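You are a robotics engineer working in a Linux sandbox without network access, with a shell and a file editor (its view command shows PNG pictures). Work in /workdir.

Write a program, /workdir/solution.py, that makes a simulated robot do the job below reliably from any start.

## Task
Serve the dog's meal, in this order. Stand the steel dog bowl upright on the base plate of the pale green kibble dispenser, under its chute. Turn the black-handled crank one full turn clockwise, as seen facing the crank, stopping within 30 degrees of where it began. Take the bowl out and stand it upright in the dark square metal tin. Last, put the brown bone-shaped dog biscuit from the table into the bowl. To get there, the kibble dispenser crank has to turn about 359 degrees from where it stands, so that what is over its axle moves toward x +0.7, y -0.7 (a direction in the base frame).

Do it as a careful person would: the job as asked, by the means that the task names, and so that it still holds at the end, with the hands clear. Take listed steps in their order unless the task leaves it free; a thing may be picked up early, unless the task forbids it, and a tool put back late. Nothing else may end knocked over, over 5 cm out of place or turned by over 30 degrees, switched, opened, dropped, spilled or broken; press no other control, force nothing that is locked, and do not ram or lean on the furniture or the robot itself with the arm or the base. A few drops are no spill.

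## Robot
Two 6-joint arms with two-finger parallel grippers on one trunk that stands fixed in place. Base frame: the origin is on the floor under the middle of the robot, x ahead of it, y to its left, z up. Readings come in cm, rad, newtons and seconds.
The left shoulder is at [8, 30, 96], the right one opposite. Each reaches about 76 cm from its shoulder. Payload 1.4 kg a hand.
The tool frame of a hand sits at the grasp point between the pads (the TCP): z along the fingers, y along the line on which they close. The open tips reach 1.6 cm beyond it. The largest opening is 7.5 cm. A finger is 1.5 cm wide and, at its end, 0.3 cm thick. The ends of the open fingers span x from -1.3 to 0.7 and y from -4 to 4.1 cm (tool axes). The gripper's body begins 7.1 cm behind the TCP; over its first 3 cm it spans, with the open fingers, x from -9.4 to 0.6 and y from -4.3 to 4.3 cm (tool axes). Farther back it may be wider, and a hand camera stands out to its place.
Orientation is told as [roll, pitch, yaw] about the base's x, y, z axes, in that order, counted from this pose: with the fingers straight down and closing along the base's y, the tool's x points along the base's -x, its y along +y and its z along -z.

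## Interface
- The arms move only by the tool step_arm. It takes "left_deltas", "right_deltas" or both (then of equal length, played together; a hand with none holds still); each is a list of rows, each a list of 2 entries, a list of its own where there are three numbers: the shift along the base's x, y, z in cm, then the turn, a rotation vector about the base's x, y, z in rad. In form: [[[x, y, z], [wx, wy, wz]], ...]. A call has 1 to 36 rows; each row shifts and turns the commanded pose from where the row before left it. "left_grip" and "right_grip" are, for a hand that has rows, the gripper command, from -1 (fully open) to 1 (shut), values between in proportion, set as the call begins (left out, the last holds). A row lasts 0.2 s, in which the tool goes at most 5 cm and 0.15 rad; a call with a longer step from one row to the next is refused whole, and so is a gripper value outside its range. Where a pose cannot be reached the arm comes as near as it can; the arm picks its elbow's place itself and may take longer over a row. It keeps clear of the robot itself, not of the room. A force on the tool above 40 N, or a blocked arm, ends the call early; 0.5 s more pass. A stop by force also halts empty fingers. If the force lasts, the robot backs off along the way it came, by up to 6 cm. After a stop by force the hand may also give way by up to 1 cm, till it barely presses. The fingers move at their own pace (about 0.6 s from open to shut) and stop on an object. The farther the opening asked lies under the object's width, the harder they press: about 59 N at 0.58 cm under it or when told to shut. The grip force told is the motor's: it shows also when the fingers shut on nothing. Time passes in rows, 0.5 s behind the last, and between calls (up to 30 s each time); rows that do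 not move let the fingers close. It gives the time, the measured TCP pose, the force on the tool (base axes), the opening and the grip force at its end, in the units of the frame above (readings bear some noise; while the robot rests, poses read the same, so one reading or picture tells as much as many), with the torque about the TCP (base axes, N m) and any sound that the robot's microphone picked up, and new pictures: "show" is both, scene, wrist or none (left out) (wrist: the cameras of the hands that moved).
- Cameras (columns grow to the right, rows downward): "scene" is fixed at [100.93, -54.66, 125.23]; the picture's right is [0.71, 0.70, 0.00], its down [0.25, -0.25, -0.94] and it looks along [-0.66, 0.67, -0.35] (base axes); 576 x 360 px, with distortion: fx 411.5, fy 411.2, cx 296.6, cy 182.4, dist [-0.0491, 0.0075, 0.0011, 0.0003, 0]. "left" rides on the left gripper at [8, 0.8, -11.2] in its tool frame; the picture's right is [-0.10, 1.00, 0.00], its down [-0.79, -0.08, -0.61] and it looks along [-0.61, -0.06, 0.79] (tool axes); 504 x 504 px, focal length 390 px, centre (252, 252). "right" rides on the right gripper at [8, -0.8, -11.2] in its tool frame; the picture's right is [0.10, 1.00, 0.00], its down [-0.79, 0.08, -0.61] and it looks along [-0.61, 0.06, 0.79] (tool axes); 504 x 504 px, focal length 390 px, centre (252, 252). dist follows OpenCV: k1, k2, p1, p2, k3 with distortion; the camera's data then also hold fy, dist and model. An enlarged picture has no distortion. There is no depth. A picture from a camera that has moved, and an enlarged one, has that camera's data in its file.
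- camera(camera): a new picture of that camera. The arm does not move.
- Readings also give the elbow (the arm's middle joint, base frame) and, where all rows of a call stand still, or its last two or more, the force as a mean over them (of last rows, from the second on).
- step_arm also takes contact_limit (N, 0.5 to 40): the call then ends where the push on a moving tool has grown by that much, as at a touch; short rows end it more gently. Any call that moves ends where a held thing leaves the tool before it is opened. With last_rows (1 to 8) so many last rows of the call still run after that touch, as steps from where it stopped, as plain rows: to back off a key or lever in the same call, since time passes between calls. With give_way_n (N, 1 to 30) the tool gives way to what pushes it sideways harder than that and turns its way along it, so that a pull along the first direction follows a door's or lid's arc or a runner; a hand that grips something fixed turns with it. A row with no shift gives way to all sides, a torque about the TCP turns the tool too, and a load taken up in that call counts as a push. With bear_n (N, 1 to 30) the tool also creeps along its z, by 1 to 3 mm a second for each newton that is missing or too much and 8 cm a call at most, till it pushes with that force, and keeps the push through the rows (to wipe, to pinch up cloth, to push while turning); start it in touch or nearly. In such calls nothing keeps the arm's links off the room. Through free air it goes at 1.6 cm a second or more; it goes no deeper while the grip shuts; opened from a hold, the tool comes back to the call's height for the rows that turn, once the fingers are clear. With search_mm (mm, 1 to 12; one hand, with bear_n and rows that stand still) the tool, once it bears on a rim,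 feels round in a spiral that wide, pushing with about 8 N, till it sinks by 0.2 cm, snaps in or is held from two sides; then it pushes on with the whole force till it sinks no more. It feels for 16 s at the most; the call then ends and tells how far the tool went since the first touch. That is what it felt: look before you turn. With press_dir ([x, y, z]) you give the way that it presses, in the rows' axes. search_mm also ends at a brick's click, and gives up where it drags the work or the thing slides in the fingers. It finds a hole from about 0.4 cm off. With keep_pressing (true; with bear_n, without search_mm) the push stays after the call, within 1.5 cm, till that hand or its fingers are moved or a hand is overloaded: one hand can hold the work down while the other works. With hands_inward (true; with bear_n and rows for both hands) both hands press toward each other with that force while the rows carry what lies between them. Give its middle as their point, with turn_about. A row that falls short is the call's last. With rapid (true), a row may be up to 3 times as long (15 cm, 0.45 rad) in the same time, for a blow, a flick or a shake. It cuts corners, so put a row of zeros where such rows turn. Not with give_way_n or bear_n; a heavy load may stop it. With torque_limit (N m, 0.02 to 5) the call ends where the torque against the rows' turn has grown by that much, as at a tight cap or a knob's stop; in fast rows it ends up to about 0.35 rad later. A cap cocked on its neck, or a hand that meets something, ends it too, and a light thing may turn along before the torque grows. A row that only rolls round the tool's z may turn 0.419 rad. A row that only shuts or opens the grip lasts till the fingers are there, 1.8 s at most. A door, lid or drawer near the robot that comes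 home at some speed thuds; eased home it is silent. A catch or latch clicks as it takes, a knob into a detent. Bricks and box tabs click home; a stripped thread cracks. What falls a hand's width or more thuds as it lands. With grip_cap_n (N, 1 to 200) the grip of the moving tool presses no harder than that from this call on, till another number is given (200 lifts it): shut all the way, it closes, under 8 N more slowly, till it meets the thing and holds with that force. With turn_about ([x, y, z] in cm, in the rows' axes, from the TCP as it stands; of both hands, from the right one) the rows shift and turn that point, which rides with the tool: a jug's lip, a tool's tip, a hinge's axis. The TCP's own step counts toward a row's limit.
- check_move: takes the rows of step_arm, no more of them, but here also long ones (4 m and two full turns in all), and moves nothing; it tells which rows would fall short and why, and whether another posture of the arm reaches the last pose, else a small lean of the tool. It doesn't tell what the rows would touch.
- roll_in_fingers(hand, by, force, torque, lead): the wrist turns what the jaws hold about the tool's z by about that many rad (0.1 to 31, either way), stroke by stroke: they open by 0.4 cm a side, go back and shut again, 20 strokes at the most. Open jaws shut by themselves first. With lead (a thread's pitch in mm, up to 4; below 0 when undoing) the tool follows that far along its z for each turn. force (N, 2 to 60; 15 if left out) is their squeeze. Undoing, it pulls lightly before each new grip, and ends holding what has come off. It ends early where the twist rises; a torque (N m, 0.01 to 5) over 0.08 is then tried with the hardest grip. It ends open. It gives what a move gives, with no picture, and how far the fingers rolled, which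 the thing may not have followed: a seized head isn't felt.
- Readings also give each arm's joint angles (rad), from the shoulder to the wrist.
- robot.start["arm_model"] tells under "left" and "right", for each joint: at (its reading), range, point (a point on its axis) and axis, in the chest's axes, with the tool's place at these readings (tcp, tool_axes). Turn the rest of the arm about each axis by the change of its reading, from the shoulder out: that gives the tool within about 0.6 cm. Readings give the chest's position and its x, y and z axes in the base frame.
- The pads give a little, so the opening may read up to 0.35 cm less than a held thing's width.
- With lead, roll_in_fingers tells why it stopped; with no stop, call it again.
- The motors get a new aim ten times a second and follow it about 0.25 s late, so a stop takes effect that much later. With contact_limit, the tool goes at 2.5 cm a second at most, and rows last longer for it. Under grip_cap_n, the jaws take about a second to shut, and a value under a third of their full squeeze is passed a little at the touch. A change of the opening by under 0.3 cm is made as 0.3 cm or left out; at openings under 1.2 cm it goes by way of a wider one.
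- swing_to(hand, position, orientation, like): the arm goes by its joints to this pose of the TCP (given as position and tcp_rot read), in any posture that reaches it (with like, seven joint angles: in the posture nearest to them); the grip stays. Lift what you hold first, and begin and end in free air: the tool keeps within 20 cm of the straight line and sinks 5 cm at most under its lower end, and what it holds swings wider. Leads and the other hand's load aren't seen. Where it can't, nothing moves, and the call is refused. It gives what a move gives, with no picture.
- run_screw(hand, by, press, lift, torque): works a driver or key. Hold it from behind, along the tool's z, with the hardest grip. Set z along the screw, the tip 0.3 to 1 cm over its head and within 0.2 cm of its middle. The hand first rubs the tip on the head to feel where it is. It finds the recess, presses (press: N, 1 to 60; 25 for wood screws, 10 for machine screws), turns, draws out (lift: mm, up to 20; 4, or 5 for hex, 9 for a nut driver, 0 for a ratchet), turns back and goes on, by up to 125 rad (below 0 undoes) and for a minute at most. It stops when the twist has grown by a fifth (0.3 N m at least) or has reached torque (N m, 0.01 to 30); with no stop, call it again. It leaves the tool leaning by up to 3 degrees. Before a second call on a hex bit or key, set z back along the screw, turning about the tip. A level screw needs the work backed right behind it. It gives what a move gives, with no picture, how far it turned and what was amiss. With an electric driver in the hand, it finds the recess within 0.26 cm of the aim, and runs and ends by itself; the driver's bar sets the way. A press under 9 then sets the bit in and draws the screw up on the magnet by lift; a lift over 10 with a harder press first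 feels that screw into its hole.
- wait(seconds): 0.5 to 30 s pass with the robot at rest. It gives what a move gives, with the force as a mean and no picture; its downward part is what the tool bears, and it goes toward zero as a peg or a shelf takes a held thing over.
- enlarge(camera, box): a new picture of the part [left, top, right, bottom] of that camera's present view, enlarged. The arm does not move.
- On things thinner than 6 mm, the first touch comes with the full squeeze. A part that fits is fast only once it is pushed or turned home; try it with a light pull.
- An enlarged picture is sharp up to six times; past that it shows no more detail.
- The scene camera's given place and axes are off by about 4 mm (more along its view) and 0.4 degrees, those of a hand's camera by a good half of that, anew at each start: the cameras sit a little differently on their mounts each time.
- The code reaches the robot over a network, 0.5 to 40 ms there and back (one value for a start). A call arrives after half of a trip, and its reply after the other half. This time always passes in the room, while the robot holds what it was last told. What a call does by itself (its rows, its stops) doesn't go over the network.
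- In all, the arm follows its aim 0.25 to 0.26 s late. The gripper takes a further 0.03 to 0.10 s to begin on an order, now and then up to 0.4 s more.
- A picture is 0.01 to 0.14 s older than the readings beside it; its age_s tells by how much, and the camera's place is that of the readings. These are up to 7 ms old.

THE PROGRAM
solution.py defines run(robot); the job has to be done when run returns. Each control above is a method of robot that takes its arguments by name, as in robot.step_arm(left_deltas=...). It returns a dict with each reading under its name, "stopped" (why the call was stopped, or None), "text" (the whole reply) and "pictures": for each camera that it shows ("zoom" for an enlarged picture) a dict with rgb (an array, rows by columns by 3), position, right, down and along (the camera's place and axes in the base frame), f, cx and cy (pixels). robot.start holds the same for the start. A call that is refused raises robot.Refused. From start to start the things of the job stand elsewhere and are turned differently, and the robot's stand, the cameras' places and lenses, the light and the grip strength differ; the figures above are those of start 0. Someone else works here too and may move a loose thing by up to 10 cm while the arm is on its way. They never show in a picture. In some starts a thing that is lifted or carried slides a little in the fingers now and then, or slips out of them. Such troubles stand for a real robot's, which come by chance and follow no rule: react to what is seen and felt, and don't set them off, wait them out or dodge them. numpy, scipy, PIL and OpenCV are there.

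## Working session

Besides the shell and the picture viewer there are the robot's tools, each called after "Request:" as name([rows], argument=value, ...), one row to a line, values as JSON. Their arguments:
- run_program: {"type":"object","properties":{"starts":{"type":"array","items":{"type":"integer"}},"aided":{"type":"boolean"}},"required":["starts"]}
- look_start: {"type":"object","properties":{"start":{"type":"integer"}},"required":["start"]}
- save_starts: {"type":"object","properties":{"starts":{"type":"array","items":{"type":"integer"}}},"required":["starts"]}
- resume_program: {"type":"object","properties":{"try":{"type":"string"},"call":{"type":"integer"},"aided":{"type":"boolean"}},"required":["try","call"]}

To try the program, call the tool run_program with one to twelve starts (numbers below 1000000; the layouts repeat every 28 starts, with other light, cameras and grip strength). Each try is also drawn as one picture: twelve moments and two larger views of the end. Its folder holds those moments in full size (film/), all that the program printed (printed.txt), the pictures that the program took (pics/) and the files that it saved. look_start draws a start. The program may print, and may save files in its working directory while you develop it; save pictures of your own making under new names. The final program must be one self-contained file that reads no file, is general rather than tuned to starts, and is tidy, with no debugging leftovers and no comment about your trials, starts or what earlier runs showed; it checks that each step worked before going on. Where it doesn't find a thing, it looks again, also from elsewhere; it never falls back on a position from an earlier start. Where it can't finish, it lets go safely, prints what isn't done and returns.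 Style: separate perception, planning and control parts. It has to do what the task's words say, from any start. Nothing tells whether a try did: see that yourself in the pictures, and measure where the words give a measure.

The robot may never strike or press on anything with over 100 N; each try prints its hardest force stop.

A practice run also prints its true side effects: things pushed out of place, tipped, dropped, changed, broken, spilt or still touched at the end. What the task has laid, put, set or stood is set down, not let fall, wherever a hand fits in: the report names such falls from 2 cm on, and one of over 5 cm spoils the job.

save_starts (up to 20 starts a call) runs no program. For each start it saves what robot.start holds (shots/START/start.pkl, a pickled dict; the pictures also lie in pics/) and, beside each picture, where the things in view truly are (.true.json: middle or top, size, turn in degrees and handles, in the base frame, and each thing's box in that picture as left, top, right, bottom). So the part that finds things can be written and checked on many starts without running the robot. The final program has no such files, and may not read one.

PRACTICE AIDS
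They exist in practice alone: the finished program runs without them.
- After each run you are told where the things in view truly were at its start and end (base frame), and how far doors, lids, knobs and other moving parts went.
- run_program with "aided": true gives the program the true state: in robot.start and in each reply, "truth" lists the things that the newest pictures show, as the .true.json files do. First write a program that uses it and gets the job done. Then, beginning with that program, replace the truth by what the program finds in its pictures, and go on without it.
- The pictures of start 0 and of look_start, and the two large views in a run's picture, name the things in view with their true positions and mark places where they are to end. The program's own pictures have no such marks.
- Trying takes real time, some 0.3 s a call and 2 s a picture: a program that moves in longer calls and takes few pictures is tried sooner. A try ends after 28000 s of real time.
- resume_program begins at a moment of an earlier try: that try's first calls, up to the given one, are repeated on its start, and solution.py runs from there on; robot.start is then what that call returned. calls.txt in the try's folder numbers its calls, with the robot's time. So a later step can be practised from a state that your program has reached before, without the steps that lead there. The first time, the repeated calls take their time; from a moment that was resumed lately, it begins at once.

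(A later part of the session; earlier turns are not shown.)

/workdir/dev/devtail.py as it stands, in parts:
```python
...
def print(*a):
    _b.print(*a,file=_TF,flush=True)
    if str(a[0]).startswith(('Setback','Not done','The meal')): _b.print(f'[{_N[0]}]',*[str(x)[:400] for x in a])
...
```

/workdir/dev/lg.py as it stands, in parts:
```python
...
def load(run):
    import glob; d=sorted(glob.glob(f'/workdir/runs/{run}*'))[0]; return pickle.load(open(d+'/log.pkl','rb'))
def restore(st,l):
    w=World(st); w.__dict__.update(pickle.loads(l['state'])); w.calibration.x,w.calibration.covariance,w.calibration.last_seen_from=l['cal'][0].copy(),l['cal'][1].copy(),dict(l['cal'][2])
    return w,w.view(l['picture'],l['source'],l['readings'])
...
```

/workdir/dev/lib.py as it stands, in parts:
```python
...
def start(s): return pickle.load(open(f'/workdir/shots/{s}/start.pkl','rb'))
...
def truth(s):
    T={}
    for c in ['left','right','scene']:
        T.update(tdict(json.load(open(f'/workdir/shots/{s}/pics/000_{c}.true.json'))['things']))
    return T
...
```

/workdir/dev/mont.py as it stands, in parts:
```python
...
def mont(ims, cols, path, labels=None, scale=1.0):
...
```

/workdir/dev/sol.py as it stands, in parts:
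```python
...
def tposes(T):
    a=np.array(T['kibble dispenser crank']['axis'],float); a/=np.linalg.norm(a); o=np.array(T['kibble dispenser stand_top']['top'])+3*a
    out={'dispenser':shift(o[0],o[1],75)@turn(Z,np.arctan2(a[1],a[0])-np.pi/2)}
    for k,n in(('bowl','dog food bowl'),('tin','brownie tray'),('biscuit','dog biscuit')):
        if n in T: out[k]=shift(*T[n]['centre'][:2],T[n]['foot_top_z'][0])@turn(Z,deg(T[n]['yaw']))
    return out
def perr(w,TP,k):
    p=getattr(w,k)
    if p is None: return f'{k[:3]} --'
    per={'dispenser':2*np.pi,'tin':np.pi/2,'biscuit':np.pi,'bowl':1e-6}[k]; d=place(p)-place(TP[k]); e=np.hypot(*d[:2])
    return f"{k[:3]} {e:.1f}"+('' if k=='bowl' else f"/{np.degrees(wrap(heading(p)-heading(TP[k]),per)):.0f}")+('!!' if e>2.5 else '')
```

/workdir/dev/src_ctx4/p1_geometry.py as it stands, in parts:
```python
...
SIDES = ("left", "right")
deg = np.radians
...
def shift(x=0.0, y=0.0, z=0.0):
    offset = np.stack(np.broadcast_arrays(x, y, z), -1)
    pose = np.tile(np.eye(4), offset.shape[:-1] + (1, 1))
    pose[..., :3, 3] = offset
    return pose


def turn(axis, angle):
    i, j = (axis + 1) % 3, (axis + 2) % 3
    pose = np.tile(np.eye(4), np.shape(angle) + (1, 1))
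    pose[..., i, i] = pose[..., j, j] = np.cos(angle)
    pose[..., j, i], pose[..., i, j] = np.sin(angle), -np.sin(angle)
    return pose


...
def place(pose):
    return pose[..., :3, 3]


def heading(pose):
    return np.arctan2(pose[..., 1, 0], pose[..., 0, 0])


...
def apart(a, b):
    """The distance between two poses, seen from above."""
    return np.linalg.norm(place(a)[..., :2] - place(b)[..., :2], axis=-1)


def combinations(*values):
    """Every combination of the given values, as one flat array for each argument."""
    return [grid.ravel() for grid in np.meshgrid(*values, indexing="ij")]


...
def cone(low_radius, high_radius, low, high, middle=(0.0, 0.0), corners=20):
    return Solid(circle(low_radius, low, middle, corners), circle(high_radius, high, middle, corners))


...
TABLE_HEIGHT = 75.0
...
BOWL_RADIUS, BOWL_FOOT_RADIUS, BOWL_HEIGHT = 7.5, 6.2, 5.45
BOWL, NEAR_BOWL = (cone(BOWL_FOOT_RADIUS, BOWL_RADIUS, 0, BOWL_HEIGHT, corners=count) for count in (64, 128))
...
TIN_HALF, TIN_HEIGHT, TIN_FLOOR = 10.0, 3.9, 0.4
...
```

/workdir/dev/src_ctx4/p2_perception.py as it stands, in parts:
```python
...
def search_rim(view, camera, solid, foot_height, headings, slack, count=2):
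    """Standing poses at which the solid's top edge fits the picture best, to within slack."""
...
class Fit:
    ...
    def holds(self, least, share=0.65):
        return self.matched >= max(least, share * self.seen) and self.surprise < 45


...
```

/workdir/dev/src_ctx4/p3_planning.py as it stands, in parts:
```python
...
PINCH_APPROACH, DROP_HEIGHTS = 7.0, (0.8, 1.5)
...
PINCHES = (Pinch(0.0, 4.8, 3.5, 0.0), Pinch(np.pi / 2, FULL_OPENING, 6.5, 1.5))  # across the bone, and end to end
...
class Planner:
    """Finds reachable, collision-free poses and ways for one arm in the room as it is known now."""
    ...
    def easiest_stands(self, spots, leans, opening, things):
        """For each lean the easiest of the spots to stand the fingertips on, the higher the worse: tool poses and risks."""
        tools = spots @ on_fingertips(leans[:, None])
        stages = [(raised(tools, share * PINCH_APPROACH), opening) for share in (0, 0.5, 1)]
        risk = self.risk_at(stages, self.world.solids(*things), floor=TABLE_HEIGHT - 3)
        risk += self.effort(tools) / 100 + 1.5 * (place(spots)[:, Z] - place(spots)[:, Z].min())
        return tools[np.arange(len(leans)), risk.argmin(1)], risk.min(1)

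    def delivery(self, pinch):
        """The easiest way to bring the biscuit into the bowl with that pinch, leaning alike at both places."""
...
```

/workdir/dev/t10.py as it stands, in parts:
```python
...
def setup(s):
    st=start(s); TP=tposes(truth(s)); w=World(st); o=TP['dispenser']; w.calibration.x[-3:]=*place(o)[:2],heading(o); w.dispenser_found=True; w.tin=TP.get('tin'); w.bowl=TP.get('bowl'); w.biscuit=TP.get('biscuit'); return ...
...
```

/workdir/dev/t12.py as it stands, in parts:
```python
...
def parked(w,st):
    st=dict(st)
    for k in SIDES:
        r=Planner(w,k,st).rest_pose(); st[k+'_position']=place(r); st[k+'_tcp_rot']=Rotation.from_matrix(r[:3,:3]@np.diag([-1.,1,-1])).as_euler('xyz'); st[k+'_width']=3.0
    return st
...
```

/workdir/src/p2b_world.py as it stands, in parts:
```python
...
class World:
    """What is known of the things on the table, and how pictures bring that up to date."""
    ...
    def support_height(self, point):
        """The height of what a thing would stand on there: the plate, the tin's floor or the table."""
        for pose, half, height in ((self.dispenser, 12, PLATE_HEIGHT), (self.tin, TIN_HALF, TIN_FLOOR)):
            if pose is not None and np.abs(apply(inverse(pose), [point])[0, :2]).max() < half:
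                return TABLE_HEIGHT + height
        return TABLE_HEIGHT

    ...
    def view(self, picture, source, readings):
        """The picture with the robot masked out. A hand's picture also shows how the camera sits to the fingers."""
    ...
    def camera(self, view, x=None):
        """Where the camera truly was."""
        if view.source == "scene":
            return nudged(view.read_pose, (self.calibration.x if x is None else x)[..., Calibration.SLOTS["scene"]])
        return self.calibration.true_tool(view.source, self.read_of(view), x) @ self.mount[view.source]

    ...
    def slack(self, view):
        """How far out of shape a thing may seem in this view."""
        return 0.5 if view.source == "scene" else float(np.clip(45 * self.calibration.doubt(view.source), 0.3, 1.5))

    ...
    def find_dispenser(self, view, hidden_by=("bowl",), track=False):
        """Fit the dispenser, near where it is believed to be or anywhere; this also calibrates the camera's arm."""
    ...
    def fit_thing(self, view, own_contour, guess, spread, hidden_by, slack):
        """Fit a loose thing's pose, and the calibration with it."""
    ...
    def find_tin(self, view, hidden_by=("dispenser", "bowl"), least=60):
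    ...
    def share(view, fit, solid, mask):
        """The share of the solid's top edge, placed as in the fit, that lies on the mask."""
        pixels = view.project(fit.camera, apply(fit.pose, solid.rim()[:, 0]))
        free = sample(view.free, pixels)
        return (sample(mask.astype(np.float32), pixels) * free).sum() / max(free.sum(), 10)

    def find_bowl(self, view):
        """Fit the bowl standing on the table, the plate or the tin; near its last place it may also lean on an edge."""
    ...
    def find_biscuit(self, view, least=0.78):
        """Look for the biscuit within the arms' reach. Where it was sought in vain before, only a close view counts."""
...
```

View /workdir/runs/026_start100/film.png

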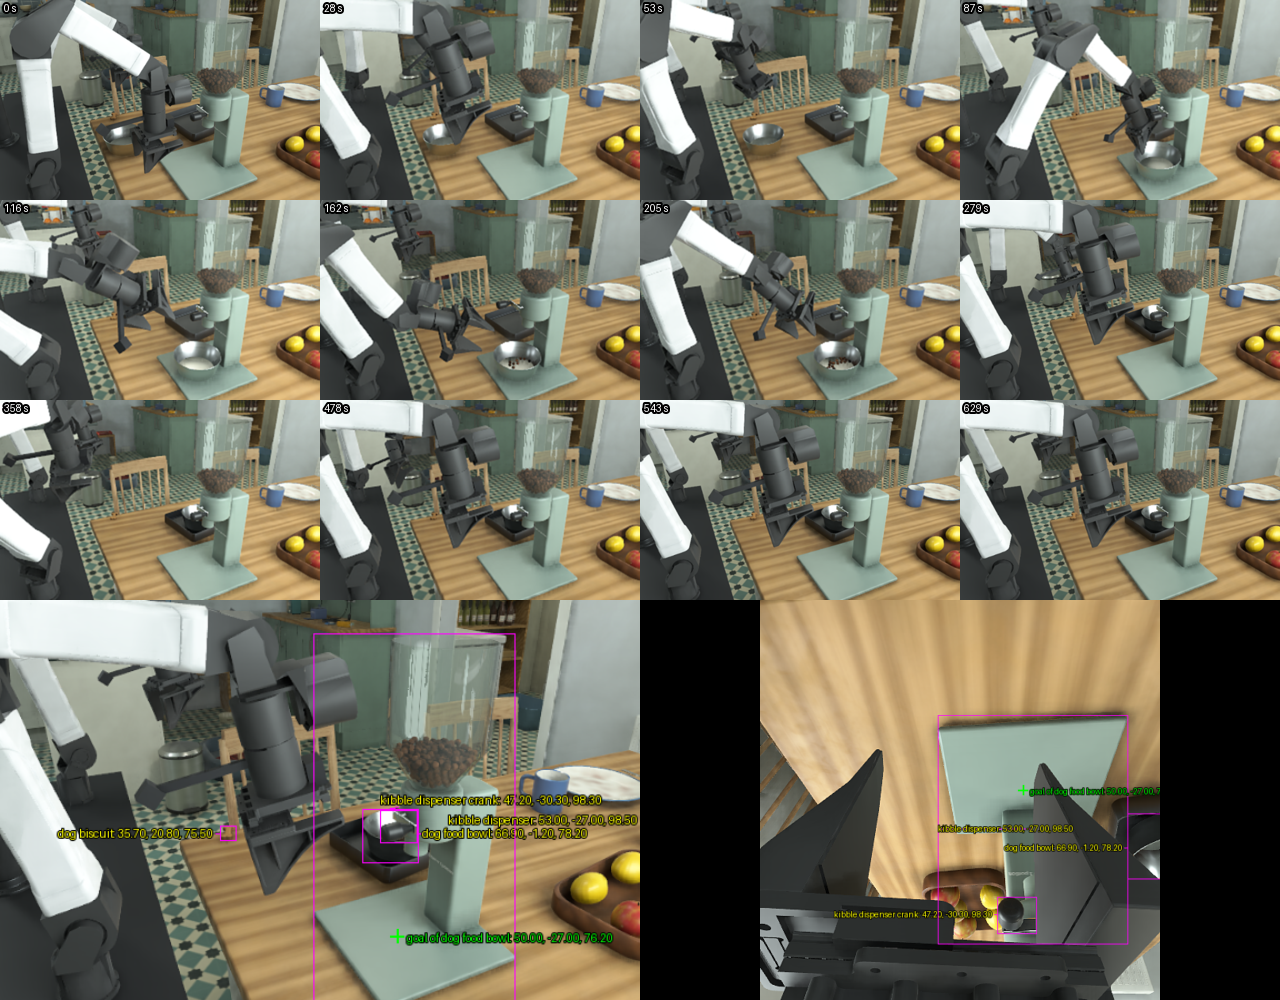

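```bash
cd /workdir; ls runs/026_start100/pics | tr '\n' ' '; echo; tail -150 runs/026_start100/calls.txt | cut -c1-140 | head -50; cat dev/lg.py
```

```text
000_left.json 000_left.png 000_right.json 000_right.png 000_scene.json 000_scene.png 001_scene.json 001_scene.png 006_left.json 006_left.png 009_left.json 009_left.png 010_scene.json 010_scene.png 011_scene.json 011_scene.png 014_left.json 014_left.png 018_right.json 018_right.png 021_right.json 021_right.png 023_right.json 023_right.png 026_right.json 026_right.png 033_right.json 033_right.png 044_right.json 044_right.png 048_right.json 048_right.png 050_right.json 050_right.png 053_right.json 053_right.png 055_right.json 055_right.png 058_right.json 058_right.png 060_right.json 060_right.png 077_right.json 077_right.png 080_right.json 080_right.png 082_right.json 082_right.png 085_right.json 085_right.png 091_right.json 091_right.png 123_right.json 123_right.png 129_right.json 129_right.png 158_right.json 158_right.png 161_right.json 161_right.png 164_right.json 164_right.png 170_right.json 170_right.png 178_right.json 178_right.png 182_right.json 182_right.png 186_right.json 186_right.png 189_right.json 189_right.png 192_right.json 192_right.png 194_right.json 194_right.png 196_right.json 196_right.png 200_right.json 200_right.png 203_right.json 203_right.png 219_right.json 219_right.png 224_left.json 224_left.png 225_scene.json 225_scene.png 227_left.json 227_left.png 229_left.json 229_left.png 232_left.json 232_left.png 234_left.json 234_left.png 237_left.json 237_left.png 240_left.json 240_left.png 245_right.json 245_right.png 248_right.json 248_right.png 250_right.json 250_right.png 252_right.json 252_right.png 255_right.json 255_right.png 257_right.json 257_right.png 259_scene.json 259_scene.png 261_left.json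 261_left.png 263_left.json 263_left.png 265_left.json 265_left.png 268_left.json 268_left.png 270_left.json 270_left.png 272_left.json 272_left.png 278_right.json 278_right.png 280_right.json 280_right.png 282_right.json 282_right.png 285_right.json 285_right.png 287_right.json 287_right.png 289_right.json 289_right.png 291_scene.json 291_scene.png 293_left.json 293_left.png 295_left.json 295_left.png 297_left.json 297_left.png 300_left.json 300_left.png 302_left.json 302_left.png 304_left.json 304_left.png 310_right.json 310_right.png 312_right.json 312_right.png 314_right.json 314_right.png 316_right.json 316_right.png 319_right.json 319_right.png 321_right.json 321_right.png 323_scene.json 323_scene.png 325_left.json 325_left.png 327_left.json 327_left.png 329_left.json 329_left.png 331_left.json 331_left.png 334_left.json 334_left.png 336_left.json 336_left.png 341_right.json 341_right.png 343_right.json 343_right.png 346_right.json 346_right.png 348_right.json 348_right.png 350_right.json 350_right.png 352_right.json 352_right.png 
160 231.8 s camera
161 232.9 s step_arm
162 234.7 s step_arm
163 234.7 s camera
164 237.2 s step_arm
165 237.3 s camera
166 240.1 s step_arm
167 240.1 s camera
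168 241.3 s step_arm
169 243.1 s step_arm
170 243.2 s camera
171 244.5 s step_arm
172 246.3 s step_arm
173 246.3 s camera
174 247.7 s step_arm
175 248.6 s step_arm
176 250.4 s step_arm
177 252.1 s step_arm
178 252.9 s step_arm
179 254.6 s step_arm
180 255.6 s step_arm
181 257.2 s step_arm
182 257.9 s step_arm
183 259.7 s step_arm
184 260.6 s step_arm
185 263.4 s step_arm
186 264.6 s step_arm
187 265.3 s step_arm
188 265.4 s camera
189 270.4 s step_arm
190 273.9 s step_arm
191 276.2 s step_arm
192 276.2 s camera
193 278.8 s camera
194 285.5 s step_arm
195 285.5 s camera
196 291.4 s step_arm
197 291.4 s camera
198 297.3 s step_arm
199 297.3 s camera
200 302.1 s step_arm
201 302.2 s camera
202 305.8 s step_arm
203 308.3 s step_arm
204 308.4 s camera
205 314.5 s step_arm
206 314.6 s camera
207 319.6 s step_arm
208 324.8 s step_arm
209 328.4 s step_arm
# usage: lg.py RUN n1,n2.. [scale cols] : logged views with the believed models drawn in
import sys,pickle,cv2; from sol import *; from mont import mont
def load(run):
    import glob; d=sorted(glob.glob(f'/workdir/runs/{run}*'))[0]; return pickle.load(open(d+'/log.pkl','rb'))
def restore(st,l):
    w=World(st); w.__dict__.update(pickle.loads(l['state'])); w.calibration.x,w.calibration.covariance,w.calibration.last_seen_from=l['cal'][0].copy(),l['cal'][1].copy(),dict(l['cal'][2])
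    return w,w.view(l['picture'],l['source'],l['readings'])
def draw(w,v,extra=()):
    im=v.rgb.copy(); c=w.camera(v)
    for s in w.solids('dispenser','tin','bowl','biscuit')+list(extra):
        for p in v.project(c,s.rim()[:,0]): cv2.circle(im,(int(p[0]),int(p[1])),1,(255,0,0),-1)
    return im
if __name__=='__main__':
    L,st=load(sys.argv[1])
    if len(sys.argv)==2: print([(l['n'],l['source'][0]) for l in L]); sys.exit()
    sel=[int(x) for x in sys.argv[2].split(',')]; ims=[];names=[]
    for l in L:
        if l['n'] in sel:
            w,v=restore(st,l); ims.append(draw(w,v)[:400,:576 if l['source']=='scene' else 504]); names.append(f"{l['n']} {l['source']}")
    mont(ims,int(sys.argv[4]) if len(sys.argv)>4 else 3,'/workdir/dev/a.png',names,float(sys.argv[3]) if len(sys.argv)>3 else 0.8)
```

```bash
cd /workdir/dev; cat mont.py sol.py; python3 - <<'E'
from mont import mont
import cv2,numpy as np
from PIL import Image
d='/workdir/runs/026_start100/pics/'
ns=['000_left','001_scene','006_left','009_left','014_left','224_left','227_left','229_left','232_left','234_left','237_left','240_left']
mont([np.array(Image.open(d+n+'.png').convert('RGB')) for n in ns],4,'/workdir/dev/a.png',ns,0.7)
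E
```

```text
import pickle, sys, numpy as np, cv2
from PIL import Image
def mont(ims, cols, path, labels=None, scale=1.0):
    ims=[cv2.resize(i,None,fx=scale,fy=scale,interpolation=cv2.INTER_AREA if scale<1 else cv2.INTER_CUBIC) if scale!=1 else i.copy() for i in ims]
    h=max(i.shape[0] for i in ims); w=max(i.shape[1] for i in ims)
    rows=(len(ims)+cols-1)//cols
    M=np.zeros((rows*h,cols*w,3),np.uint8)
    for k,i in enumerate(ims):
        i=np.ascontiguousarray(i)
        if labels: cv2.putText(i,str(labels[k]),(4,16),cv2.FONT_HERSHEY_SIMPLEX,0.55,(255,255,0),2)
        M[k//cols*h:k//cols*h+i.shape[0],k%cols*w:k%cols*w+i.shape[1]]=i
    Image.fromarray(M).save(path)
if __name__=='__main__':
    for j in range(3):
        ss=list(range(j*9+1,j*9+10))
        mont([pickle.load(open(f'shots/{s}/start.pkl','rb'))['pictures']['scene']['rgb'] for s in ss],3,f'dev/m{j}.png',ss)
import glob
exec(compile(''.join(open(f).read() for f in sorted(glob.glob('/workdir/src/p*.py'))),'/workdir/dev/all.py','exec'))
open('/workdir/dev/all.py','w').write(''.join(open(f).read() for f in sorted(glob.glob('/workdir/src/p*.py'))))
np.set_printoptions(precision=2,suppress=True,linewidth=200)
def tposes(T):
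    a=np.array(T['kibble dispenser crank']['axis'],float); a/=np.linalg.norm(a); o=np.array(T['kibble dispenser stand_top']['top'])+3*a
    out={'dispenser':shift(o[0],o[1],75)@turn(Z,np.arctan2(a[1],a[0])-np.pi/2)}
    for k,n in(('bowl','dog food bowl'),('tin','brownie tray'),('biscuit','dog biscuit')):
        if n in T: out[k]=shift(*T[n]['centre'][:2],T[n]['foot_top_z'][0])@turn(Z,deg(T[n]['yaw']))
    return out
def perr(w,TP,k):
    p=getattr(w,k)
    if p is None: return f'{k[:3]} --'
    per={'dispenser':2*np.pi,'tin':np.pi/2,'biscuit':np.pi,'bowl':1e-6}[k]; d=place(p)-place(TP[k]); e=np.hypot(*d[:2])
    return f"{k[:3]} {e:.1f}"+('' if k=='bowl' else f"/{np.degrees(wrap(heading(p)-heading(TP[k]),per)):.0f}")+('!!' if e>2.5 else '')
```

View /workdir/dev/a.png

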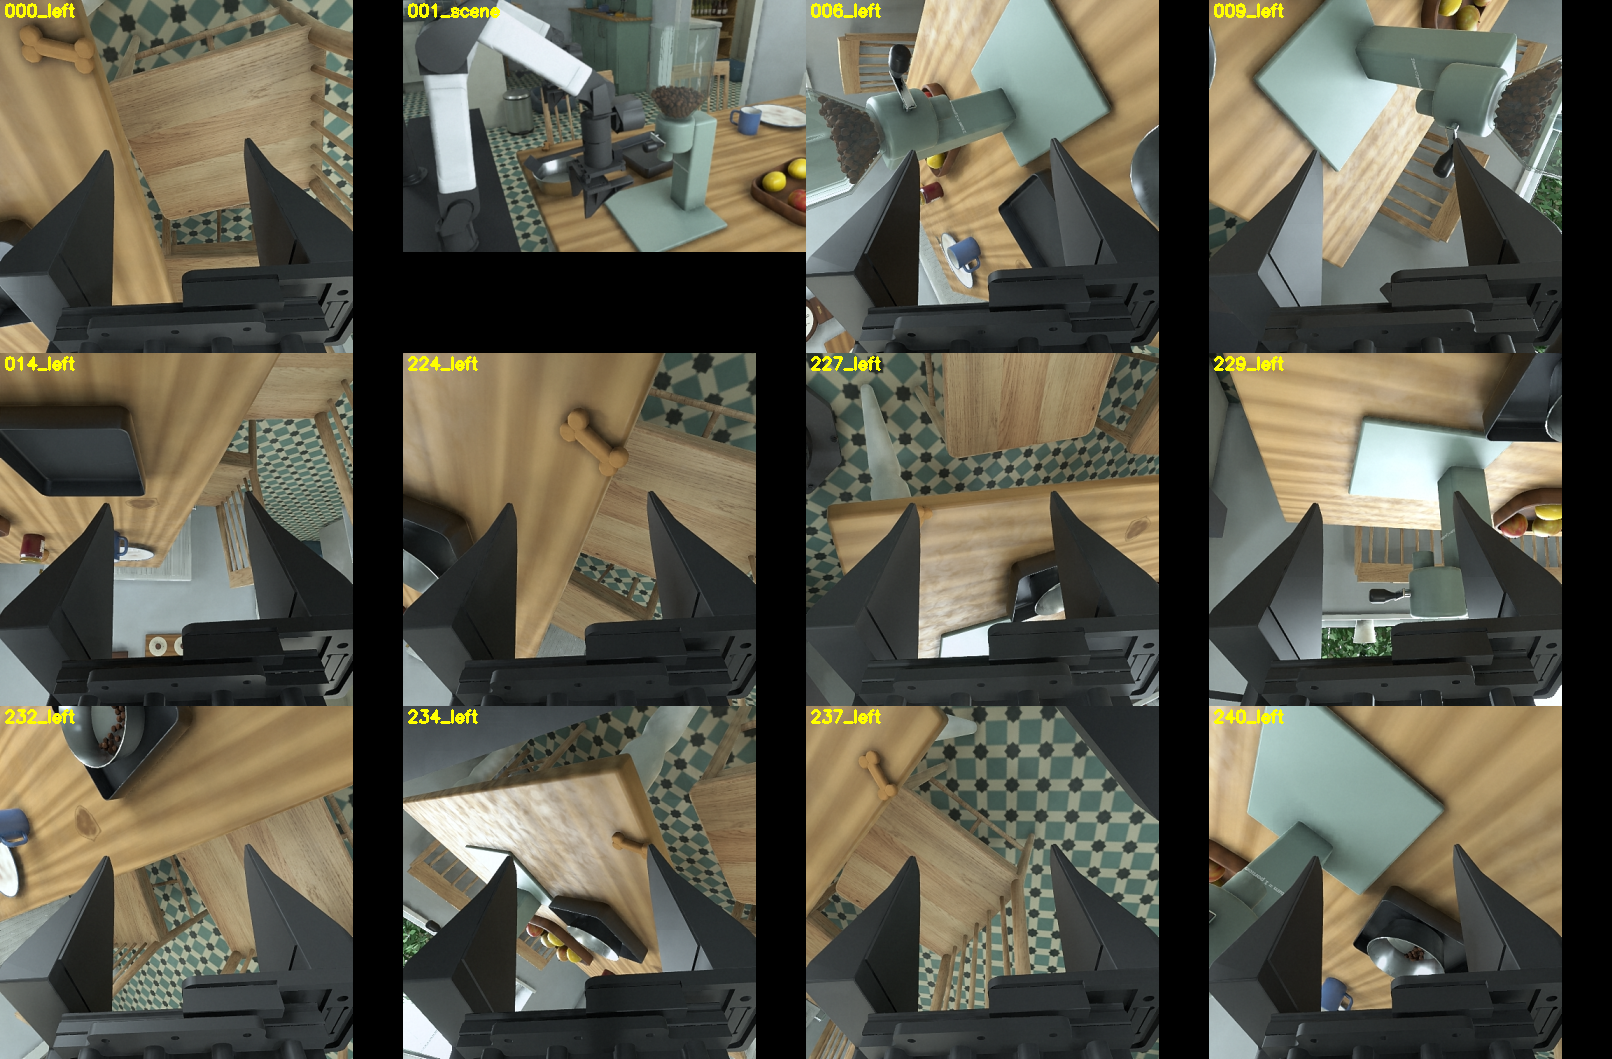

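```bash
cd /workdir/dev; cat t21.py; cat t12.py; grep -l "" ../runs/*start16/trace.txt ../runs/*start44/trace.txt ../runs/*start20/trace.txt 2>/dev/null | while read f; do echo $f; grep plan_biscuit $f; done; nproc
```

```text
from t12 import *
for s in range(28):
    st,w,o=setup(s); st=parked(w,st); w.bowl=shift(*place(w.tin)[:2]+(0.8,0),75.4)
    P=[Planner(w,k,st) for k in SIDES]
    r=[min(p.delivery(q).risk for p in P) for q in PINCHES]; x=plan_delivery(P,'left',[])
    ok=Planner(w,x.side,st).free_way(raised(x.pick,7)) is not None
    print(s,f'{r[0]:.1f}/{r[1]:.1f} {x.side[0]} {x.pinch.turn:.0f} leans {np.degrees(np.arccos(-x.pick[2,2])):.0f}/{np.degrees(np.arccos(-x.drop[2,2])):.0f}',ok,end=' | ' if s%3<2 else '\n')
from t10 import *
import sys,time
def d(t): 
    z=t.grip[:3,2]; return f"{t.side[0]} risk {t.risk:.1f} lean {np.degrees(np.arccos(-z[2])):.0f} brg {np.degrees(np.arctan2(t.grip[1,3],t.grip[0,3]))%360:.0f} sw {np.degrees(heading(t.goal)):.0f}"
def parked(w,st):
    st=dict(st)
    for k in SIDES:
        r=Planner(w,k,st).rest_pose(); st[k+'_position']=place(r); st[k+'_tcp_rot']=Rotation.from_matrix(r[:3,:3]@np.diag([-1.,1,-1])).as_euler('xyz'); st[k+'_width']=3.0
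    return st
if __name__=='__main__':
  for s in map(int,sys.argv[1:]):
    st,w,o=setup(s); w.bowl=shift(*place(w.bowl)); home=w.bowl; st=parked(w,st); out=[]; t0=time.time(); use='left'
    for seat in (UNDER_CHUTE,IN_TIN):
        for _ in range(3):
            P={k:Planner(w,k,st) for k in SIDES}
            T,direct=plan_bowl_move(w,P.values(),seat,home,use)
            if not T: out.append('NONE'); break
            for i,t in enumerate(T):
                c=P[t.side].carry_way(w.bowl,t.goal,t.grip); f=c is not None and P[t.side].free_way(w.bowl@t.approach)
                if f: break
            out.append(d(t)+(f' (#{i})' if i else '')+('' if f else ' NOWAY')+('' if direct else ' SPOT')+f' n{0 if c is None else len(c)}'); w.bowl=shift(*place(t.goal)); use=t.side
            if direct: break
        use='right'
    print(s,' | '.join(out),f'{time.time()-t0:.0f}s',flush=True)
../runs/021_start44/trace.txt
../runs/020_start20/trace.txt
2
```

```bash
cd /workdir/dev; cat t10.py | head -30; cat > t22.py <<'E'
from t12 import *
for s in (16,20):
    st,w,o=setup(s); st=parked(w,st)
    print(s,place(w.tin),place(w.biscuit),np.degrees(heading(w.biscuit)))
    for dx in (-1,0,0.8,1.4,2.2):
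        w.bowl=shift(*place(w.tin)[:2]+(dx,0),75.4)
        P=[Planner(w,k,st) for k in SIDES]
        print(dx,[(p.side[0],round(float(p.delivery(q).risk),1)) for p in P for q in PINCHES])
    for p in P:
        leans = deg(np.arange(-50, 31, 5))
        for pinch in PINCHES[:1]:
            picks, pr = p.easiest_stands(w.biscuit @ turn(Z, pinch.turn + deg([0, 180])), leans, pinch.opening,("dispenser", "crank", "tin", "bowl"))
            yaw, along, height = combinations(deg(np.arange(0, 360, 12)), [-2.2, -1.1, 0, 1.1], DROP_HEIGHTS)
            drops, dr = p.easiest_stands(w.bowl @ turn(Z, yaw) @ shift(along, 0, height), leans, pinch.release,("dispenser", "crank", "tin", "bowl walls"))
            print(p.side,pr,dr)
E
python3 t22.py
```

```text
from sol import *; from lib import start,truth
def setup(s):
    st=start(s); TP=tposes(truth(s)); w=World(st); o=TP['dispenser']; w.calibration.x[-3:]=*place(o)[:2],heading(o); w.dispenser_found=True; w.tin=TP.get('tin'); w.bowl=TP.get('bowl'); w.biscuit=TP.get('biscuit'); return st,w,o
if __name__=='__main__':
  for s in [int(a) for a in sys.argv[1:]] if (sys:=__import__('sys')) else []:
    st,w,o=setup(s); p=Planner(w,'left',st); lean,flip=combinations(deg(np.arange(-60,11,10)),[-1,1]); b=deg(np.arange(0,360,7.5))
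    print(s,'plate (left), tin (right): . unreachable, d dispenser, c crank, t tin, f floor/self, # ok')
    rows=[]
    for at in (shift(*place(o@UNDER_CHUTE)),shift(*place(w.tin))@shift(z=0.4)):
        tools=at@rim_grip(b[None],lean[:,None],flip[:,None]); M=np.full(tools.shape[:2],'#')
        for ch,names in (('t',['tin']),('c',['crank']),('d',['dispenser']),('f',[])):
            r=np.minimum(*(p.room_at(raised(tools,h),w.solids(*names),RIM_OPENING,with_other_arm=False) for h in (0,RIM_APPROACH))); M[r<=0.5]=ch
        M[r==-9]='.'; rows.append(M)
    for i in range(len(lean)): print(f'{np.degrees(lean[i]):4.0f} {flip[i]:2d}',''.join(rows[0][i]),'|',''.join(rows[1][i]))
16 [65.5 -1.2 75. ] [35.7 20.8 75. ] -112.0
-1 [('l', 2.7), ('l', 6.3), ('r', 2.5), ('r', inf)]
0 [('l', 3.0), ('l', inf), ('r', 2.9), ('r', inf)]
0.8 [('l', 4.3), ('l', inf), ('r', 2.9), ('r', inf)]
1.4 [('l', inf), ('l', inf), ('r', 3.0), ('r', inf)]
2.2 [('l', inf), ('l', inf), ('r', 4.8), ('r', inf)]
left [1.42 0.87 0.59 0.51 0.49 0.44 0.42 0.43 0.42 0.41 0.4  0.4  0.4  0.4  0.41 0.42 0.43] [inf inf inf inf inf inf inf inf inf inf inf inf inf inf inf inf inf]
right [0.79 0.79 0.79 0.81 0.84 2.04  inf  inf  inf  inf  inf  inf  inf  inf  inf  inf  inf] [3.04  inf  inf  inf  inf  inf  inf  inf  inf  inf  inf  inf  inf  inf  inf  inf  inf]
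20 [65.4 -0.3 75. ] [31.7 14.  75. ] 26.999999999999996
-1 [('l', 3.3), ('l', 5.5), ('r', 3.2), ('r', 5.5)]
0 [('l', 3.8), ('l', inf), ('r', 3.7), ('r', 6.7)]
0.8 [('l', 3.9), ('l', inf), ('r', 3.9), ('r', inf)]
1.4 [('l', 4.6), ('l', inf), ('r', 4.9), ('r', inf)]
2.2 [('l', inf), ('l', inf), ('r', inf), ('r', inf)]
left [ inf  inf  inf  inf  inf  inf 1.14 0.55 0.48 0.47 0.46 0.45 0.46 0.46 0.47 0.49 0.51] [inf inf inf inf inf inf inf inf inf inf inf inf inf inf inf inf inf]
right [ inf  inf  inf  inf  inf 1.4  0.87 0.81 0.91  inf  inf  inf  inf  inf  inf  inf  inf] [inf inf inf inf inf inf inf inf inf inf inf inf inf inf inf inf inf]
```

```bash
cd /workdir/dev; ls ../runs/026_start105/pics | grep png | sed 's/.png//' | tr '\n' ' '; echo; cat ../runs/026_start105/calls.txt | awk '$4=="camera"{printf "%s:%s ",$1,$2}'
```

```text
000_left 000_right 000_scene 001_scene 005_left 008_left 010_left 013_left 015_left 016_scene 018_left 021_left 022_scene 025_left 027_left 028_scene 030_left 033_left 035_left 038_left 039_scene 041_left 044_left 045_scene 047_left 050_left 051_scene 053_left 056_left 058_left 061_left 062_scene 064_left 067_left 068_scene 070_left 072_left 073_scene 075_left 078_left 080_left 083_left 084_scene 086_left 088_left 089_scene 091_left 093_left 094_scene 096_left 098_left 101_left 103_left 104_scene 106_left 113_left 121_left 125_left 129_left 131_left 133_left 136_left 138_left 153_left 157_right 159_right 161_right 166_right 200_right 203_right 235_right 239_left 241_left 249_left 259_left 263_left 267_left 269_left 271_left 273_left 276_left 280_left 284_left 288_left 290_left 294_left 309_left 311_left 316_left 328_left 336_left 340_left 
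1:0.1 4:10.8 6:18.3 8:21.9 10:27.5 12:31.3 13:33.3 15:36.4 17:40.4 18:42.6 20:48.5 22:51.3 23:52.1 25:54.4 27:59.3 29:63.5 31:66.3 32:67.5 34:70.1 36:73.5 37:74.7 39:77.1 41:80.2 42:81.3 44:83.4 46:88.3 48:92.8 50:95.6 51:96.7 53:98.6 55:102.0 56:103.6 58:105.4 60:108.4 61:109.3 63:111.4 65:115.7 67:119.9 69:123.0 70:123.7 72:126.0 74:129.1 75:130.0 77:132.2 79:135.3 80:136.6 82:138.7 84:142.6 86:146.6 88:149.4 89:150.3 91:154.7 97:163.5 104:170.6 108:175.6 111:178.8 113:181.5 115:184.1 117:186.5 119:188.8 133:206.8 136:215.4 138:218.1 140:221.1 144:230.3 175:262.6 178:270.7 208:305.0 211:311.0 213:314.3 220:326.3 230:335.0 234:340.8 237:344.2 239:346.8 241:349.0 243:351.2 246:354.6 250:358.6 254:362.3 257:365.2 259:367.6 263:371.7 277:389.0 279:395.1 283:404.9 294:425.5 302:436.3 306:441.8 
```

View /workdir/runs/026_start105/film.png

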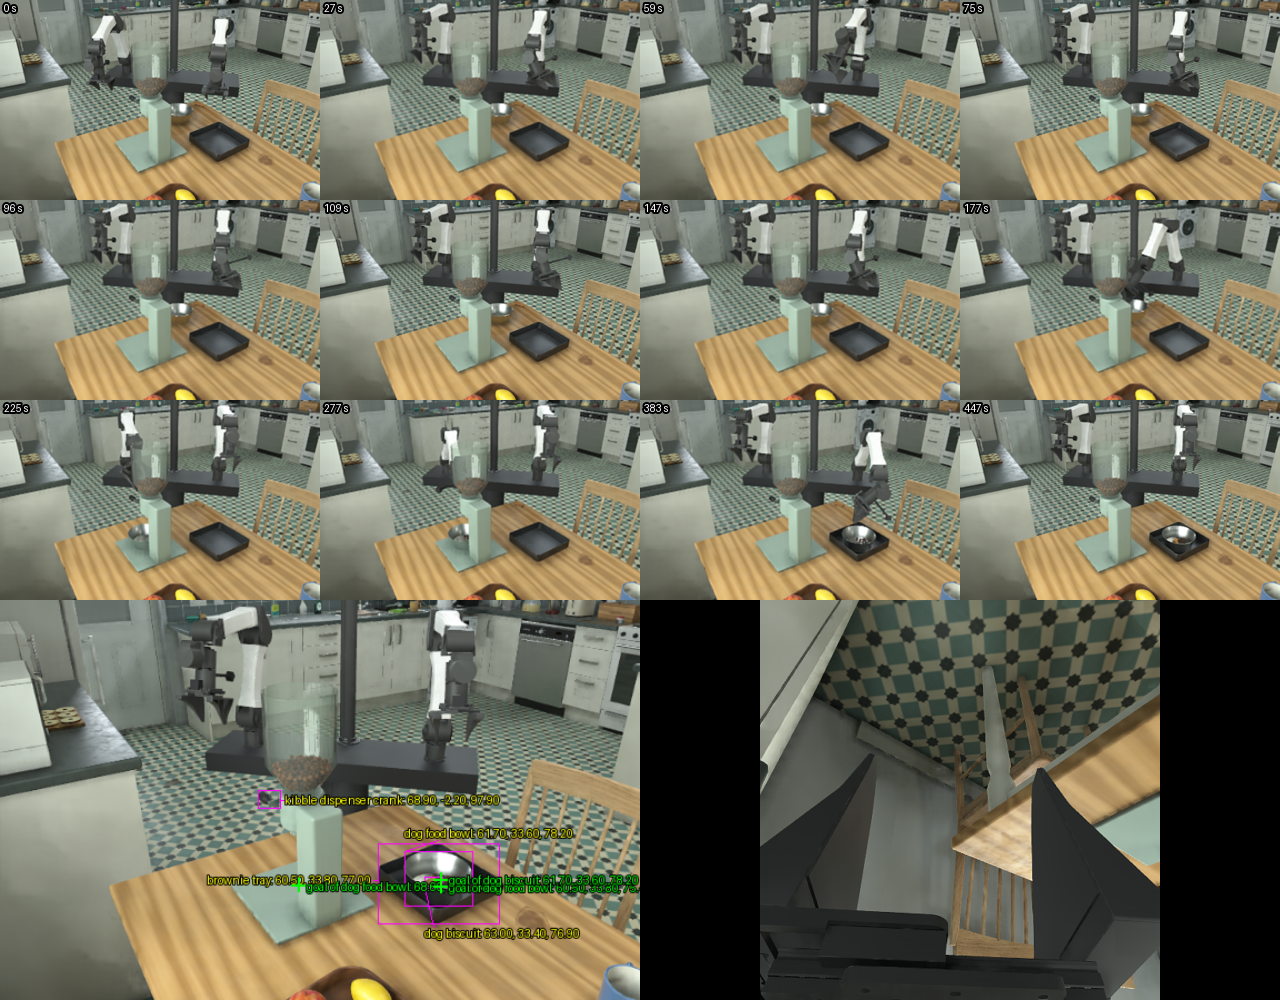

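```bash
cd /workdir/dev; cat > pm.py <<'E'
import sys,glob,numpy as np
from mont import mont
from PIL import Image
d=glob.glob(f'/workdir/runs/{sys.argv[1]}')[0]+'/pics/'
ns=[glob.glob(d+'%03d_*.png'%int(n))[0] for n in sys.argv[2].split(',')]
mont([np.array(Image.open(n).convert('RGB'))[:400] for n in ns],int(sys.argv[4]) if len(sys.argv)>4 else 4,'/workdir/dev/a.png',[n.split('/')[-1][:-4] for n in ns],float(sys.argv[3]) if len(sys.argv)>3 else 0.7)
E
python3 pm.py 026_start105 1,5,8,10,13,15,16,18,103,104,106,113 0.65 4
```

```text
(no output)
```

View /workdir/dev/a.png

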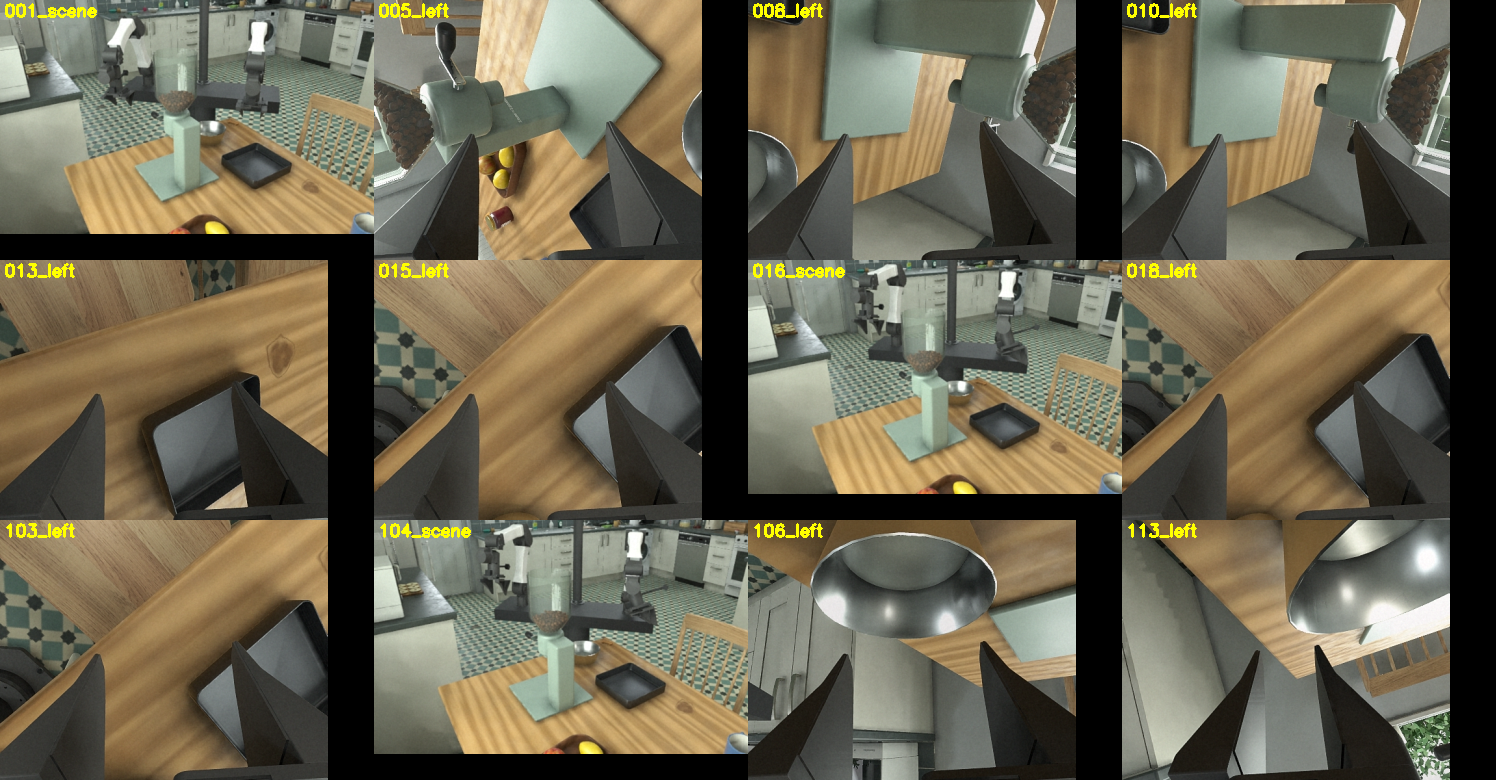

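Request:
save_starts(starts=[100,101,102,103,104,105,106,107,108,109,110,111,28,29,30,31,32,33,34,35])

```text
shots/100: start.pkl, pics/000_scene.true.json, pics/000_right.true.json, pics/000_left.true.json
shots/101: start.pkl, pics/000_scene.true.json, pics/000_right.true.json, pics/000_left.true.json
shots/102: start.pkl, pics/000_scene.true.json, pics/000_right.true.json, pics/000_left.true.json
shots/103: start.pkl, pics/000_scene.true.json, pics/000_right.true.json, pics/000_left.true.json
shots/104: start.pkl, pics/000_scene.true.json, pics/000_right.true.json, pics/000_left.true.json
shots/105: start.pkl, pics/000_scene.true.json, pics/000_right.true.json, pics/000_left.true.json
shots/106: start.pkl, pics/000_scene.true.json, pics/000_right.true.json, pics/000_left.true.json
shots/107: start.pkl, pics/000_scene.true.json, pics/000_right.true.json, pics/000_left.true.json
shots/108: start.pkl, pics/000_scene.true.json, pics/000_right.true.json, pics/000_left.true.json
shots/109: start.pkl, pics/000_scene.true.json, pics/000_right.true.json, pics/000_left.true.json
shots/110: start.pkl, pics/000_scene.true.json, pics/000_right.true.json, pics/000_left.true.json
shots/111: start.pkl, pics/000_scene.true.json, pics/000_right.true.json, pics/000_left.true.json
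shots/28: start.pkl, pics/000_scene.true.json, pics/000_right.true.json, pics/000_left.true.json
shots/29: start.pkl, pics/000_scene.true.json, pics/000_right.true.json, pics/000_left.true.json
shots/30: start.pkl, pics/000_scene.true.json, pics/000_right.true.json, pics/000_left.true.json
shots/31: start.pkl, pics/000_scene.true.json, pics/000_right.true.json, pics/000_left.true.json
shots/32: start.pkl, pics/000_scene.true.json, pics/000_right.true.json, pics/000_left.true.json
shots/33: start.pkl, pics/000_scene.true.json, pics/000_right.true.json, pics/000_left.true.json
shots/34: start.pkl, pics/000_scene.true.json, pics/000_right.true.json, pics/000_left.true.json
shots/35: start.pkl, pics/000_scene.true.json, pics/000_right.true.json, pics/000_left.true.json
```

Request:
save_starts(starts=[36,37,38,39,40,41,42,43,44,45,46,47,48,49,50,51,52,53,54,55])

```text
shots/36: start.pkl, pics/000_scene.true.json, pics/000_right.true.json, pics/000_left.true.json
shots/37: start.pkl, pics/000_scene.true.json, pics/000_right.true.json, pics/000_left.true.json
shots/38: start.pkl, pics/000_scene.true.json, pics/000_right.true.json, pics/000_left.true.json
shots/39: start.pkl, pics/000_scene.true.json, pics/000_right.true.json, pics/000_left.true.json
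shots/40: start.pkl, pics/000_scene.true.json, pics/000_right.true.json, pics/000_left.true.json
shots/41: start.pkl, pics/000_scene.true.json, pics/000_right.true.json, pics/000_left.true.json
shots/42: start.pkl, pics/000_scene.true.json, pics/000_right.true.json, pics/000_left.true.json
shots/43: start.pkl, pics/000_scene.true.json, pics/000_right.true.json, pics/000_left.true.json
shots/44: start.pkl, pics/000_scene.true.json, pics/000_right.true.json, pics/000_left.true.json
shots/45: start.pkl, pics/000_scene.true.json, pics/000_right.true.json, pics/000_left.true.json
shots/46: start.pkl, pics/000_scene.true.json, pics/000_right.true.json, pics/000_left.true.json
shots/47: start.pkl, pics/000_scene.true.json, pics/000_right.true.json, pics/000_left.true.json
shots/48: start.pkl, pics/000_scene.true.json, pics/000_right.true.json, pics/000_left.true.json
shots/49: start.pkl, pics/000_scene.true.json, pics/000_right.true.json, pics/000_left.true.json
shots/50: start.pkl, pics/000_scene.true.json, pics/000_right.true.json, pics/000_left.true.json
shots/51: start.pkl, pics/000_scene.true.json, pics/000_right.true.json, pics/000_left.true.json
shots/52: start.pkl, pics/000_scene.true.json, pics/000_right.true.json, pics/000_left.true.json
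shots/53: start.pkl, pics/000_scene.true.json, pics/000_right.true.json, pics/000_left.true.json
shots/54: start.pkl, pics/000_scene.true.json, pics/000_right.true.json, pics/000_left.true.json
shots/55: start.pkl, pics/000_scene.true.json, pics/000_right.true.json, pics/000_left.true.json
```

Request:
save_starts(starts=[56,57,58,59,60,61,62,63,64,65,66,67,68,69,70,71,72,73,74,75])

```text
shots/56: start.pkl, pics/000_scene.true.json, pics/000_right.true.json, pics/000_left.true.json
shots/57: start.pkl, pics/000_scene.true.json, pics/000_right.true.json, pics/000_left.true.json
shots/58: start.pkl, pics/000_scene.true.json, pics/000_right.true.json, pics/000_left.true.json
shots/59: start.pkl, pics/000_scene.true.json, pics/000_right.true.json, pics/000_left.true.json
shots/60: start.pkl, pics/000_scene.true.json, pics/000_right.true.json, pics/000_left.true.json
shots/61: start.pkl, pics/000_scene.true.json, pics/000_right.true.json, pics/000_left.true.json
shots/62: start.pkl, pics/000_scene.true.json, pics/000_right.true.json, pics/000_left.true.json
shots/63: start.pkl, pics/000_scene.true.json, pics/000_right.true.json, pics/000_left.true.json
shots/64: start.pkl, pics/000_scene.true.json, pics/000_right.true.json, pics/000_left.true.json
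shots/65: start.pkl, pics/000_scene.true.json, pics/000_right.true.json, pics/000_left.true.json
shots/66: start.pkl, pics/000_scene.true.json, pics/000_right.true.json, pics/000_left.true.json
shots/67: start.pkl, pics/000_scene.true.json, pics/000_right.true.json, pics/000_left.true.json
shots/68: start.pkl, pics/000_scene.true.json, pics/000_right.true.json, pics/000_left.true.json
shots/69: start.pkl, pics/000_scene.true.json, pics/000_right.true.json, pics/000_left.true.json
shots/70: start.pkl, pics/000_scene.true.json, pics/000_right.true.json, pics/000_left.true.json
shots/71: start.pkl, pics/000_scene.true.json, pics/000_right.true.json, pics/000_left.true.json
shots/72: start.pkl, pics/000_scene.true.json, pics/000_right.true.json, pics/000_left.true.json
shots/73: start.pkl, pics/000_scene.true.json, pics/000_right.true.json, pics/000_left.true.json
shots/74: start.pkl, pics/000_scene.true.json, pics/000_right.true.json, pics/000_left.true.json
shots/75: start.pkl, pics/000_scene.true.json, pics/000_right.true.json, pics/000_left.true.json
```

```bash
cd /workdir/dev; cat lib.py; ls ../shots | wc -l; ls ../runs/*/log.pkl | wc -l; du -sh ../runs; df -h /workdir | tail -1
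```

```text
import pickle, json, numpy as np, cv2, sys
from PIL import Image
from mont import mont
def start(s): return pickle.load(open(f'/workdir/shots/{s}/start.pkl','rb'))
def tdict(l): return {t['name']+('_top' if 'top' in t else ''):t for t in l}
def truth(s):
    T={}
    for c in ['left','right','scene']:
        T.update(tdict(json.load(open(f'/workdir/shots/{s}/pics/000_{c}.true.json'))['things']))
    return T
def proj(c,P):
    d=np.asarray(P,float)-c['position']; z=d@c['along']
    x,y=(d@c['right'])/z,(d@c['down'])/z
    if 'dist' in c:
        k1,k2,p1,p2,k3=c['dist']; r=x*x+y*y; k=1+r*(k1+r*(k2+r*k3))
        x,y=x*k+2*p1*x*y+p2*(r+2*x*x),y*k+p1*(r+2*y*y)+2*p2*x*y
    return np.stack([c['cx']+c['f']*x,c['cy']+c.get('fy',c['f'])*y],-1)
def ray(c,u,v):
    d=c['along']+c['right']*(u-c['cx'])/c['f']+c['down']*(v-c['cy'])/c['f']; return d/np.linalg.norm(d)
def dframe(T):
    a=np.array(T['kibble dispenser crank']['axis'],float); a/=np.linalg.norm(a)
    s=np.array([a[1],-a[0],0]); o=np.array(T['kibble dispenser stand_top']['top'])+3*a; o[2]=75
    return o,np.stack([s,a,[0,0,1]],1)
88
39
2.5G	../runs
/dev/vda        252G  4.2G   77G   6% /
```

```bash
cd /workdir/dev; cat > t23.py <<'E'
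# bowl candidates with no prior, on scene starts and logged views
from sol import *; from lib import start,truth; import os,glob,pickle,sys
from lg import load,restore
def cands(w,v):
    gs=search_rim(v,w.camera(v),BOWL,TABLE_HEIGHT+TIN_FLOOR,[0.0],w.slack(v)+0.2,3)
    gs=[shift(*place(g)[:2],w.support_height(place(g))) for g in gs]
    return [f for f in (w.fit_thing(v,bowl_contour,g,w.STANDING,['dispenser'],w.slack(v)+0.4) for g in gs) if f.holds(32)]
def feats(w,v,f):
    wood=v.redness>0.14
    return [w.share(v,f,cone(r,r,z-.1,z,corners=24),m) for r,z,m in ((5.5,BOWL_HEIGHT,wood),(9,0,wood),(9.5,BOWL_HEIGHT,wood),(11,0,wood),(5.5,BOWL_HEIGHT,v.redness<-0.1))]
out=[]
if sys.argv[1]=='s':
    for s in sorted(map(int,os.listdir('../shots'))):
        st=start(s); TP=tposes(truth(s)); w=World(st); v=w.view(st['pictures']['scene'],'scene',st); w.find_dispenser(v)
        for f in cands(w,v):
            e=apart(f.pose,TP['bowl']) if 'bowl' in TP else -1
            out.append((f'S{s}','scene',e,f.matched,f.seen,*feats(w,v,f),place(f.pose)))
        w.find_tin(v); w.find_biscuit(v); w.find_bowl(v)
        r=' '.join(perr(w,TP,k) for k in ('dispenser','tin','bowl','biscuit') if k in TP)
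        if '!!' in r or 'dis --' in r: print(s,r,flush=True)
else:
    for d in sorted(glob.glob('../runs/02[015]_start*')):
        L,st=pickle.load(open(d+'/log.pkl','rb'))
        for l in L:
            if l['source']!='scene' and l['readings'][l['source']+'_width']<7: continue
            b=l['truth'].get('dog food bowl')
            if not b: continue
            w,v=restore(st,l)
            for f in cands(w,v):
                out.append((d[8:]+f':{l["n"]}',l['source'],np.hypot(*(place(f.pose)[:2]-b['centre'][:2])),f.matched,f.seen,*feats(w,v,f),place(f.pose)))
pickle.dump(out,open(f'bc_{sys.argv[1]}.pkl','wb'))
E
(OMP_NUM_THREADS=1 timeout 570 python3 t23.py l > t23l.out 2>&1 &) ; OMP_NUM_THREADS=1 timeout 560 python3 t23.py s
```

```text
4 dis -- tin -- bow 0.9 bis 0.1/3
11 dis 0.5/-0 tin 0.6/-1 bow 32.2!! bis 1.5/3
25 dis -- tin -- bow 0.1 bis 1.3/0Traceback (most recent call last):
  File "/workdir/dev/t23.py", line 14, in <module>
    st=start(s); TP=tposes(truth(s)); w=World(st); v=w.view(st['pictures']['scene'],'scene',st); w.find_dispenser(v)
                    ~~~~~~^^^^^^^^^^
  File "/workdir/dev/sol.py", line 6, in tposes
    a=np.array(T['kibble dispenser crank']['axis'],float); a/=np.linalg.norm(a); o=np.array(T['kibble dispenser stand_top']['top'])+3*a
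                                                                                            ~^^^^^^^^^^^^^^^^^^^^^^^^^^^^^^
KeyError: 'kibble dispenser stand_top'
```

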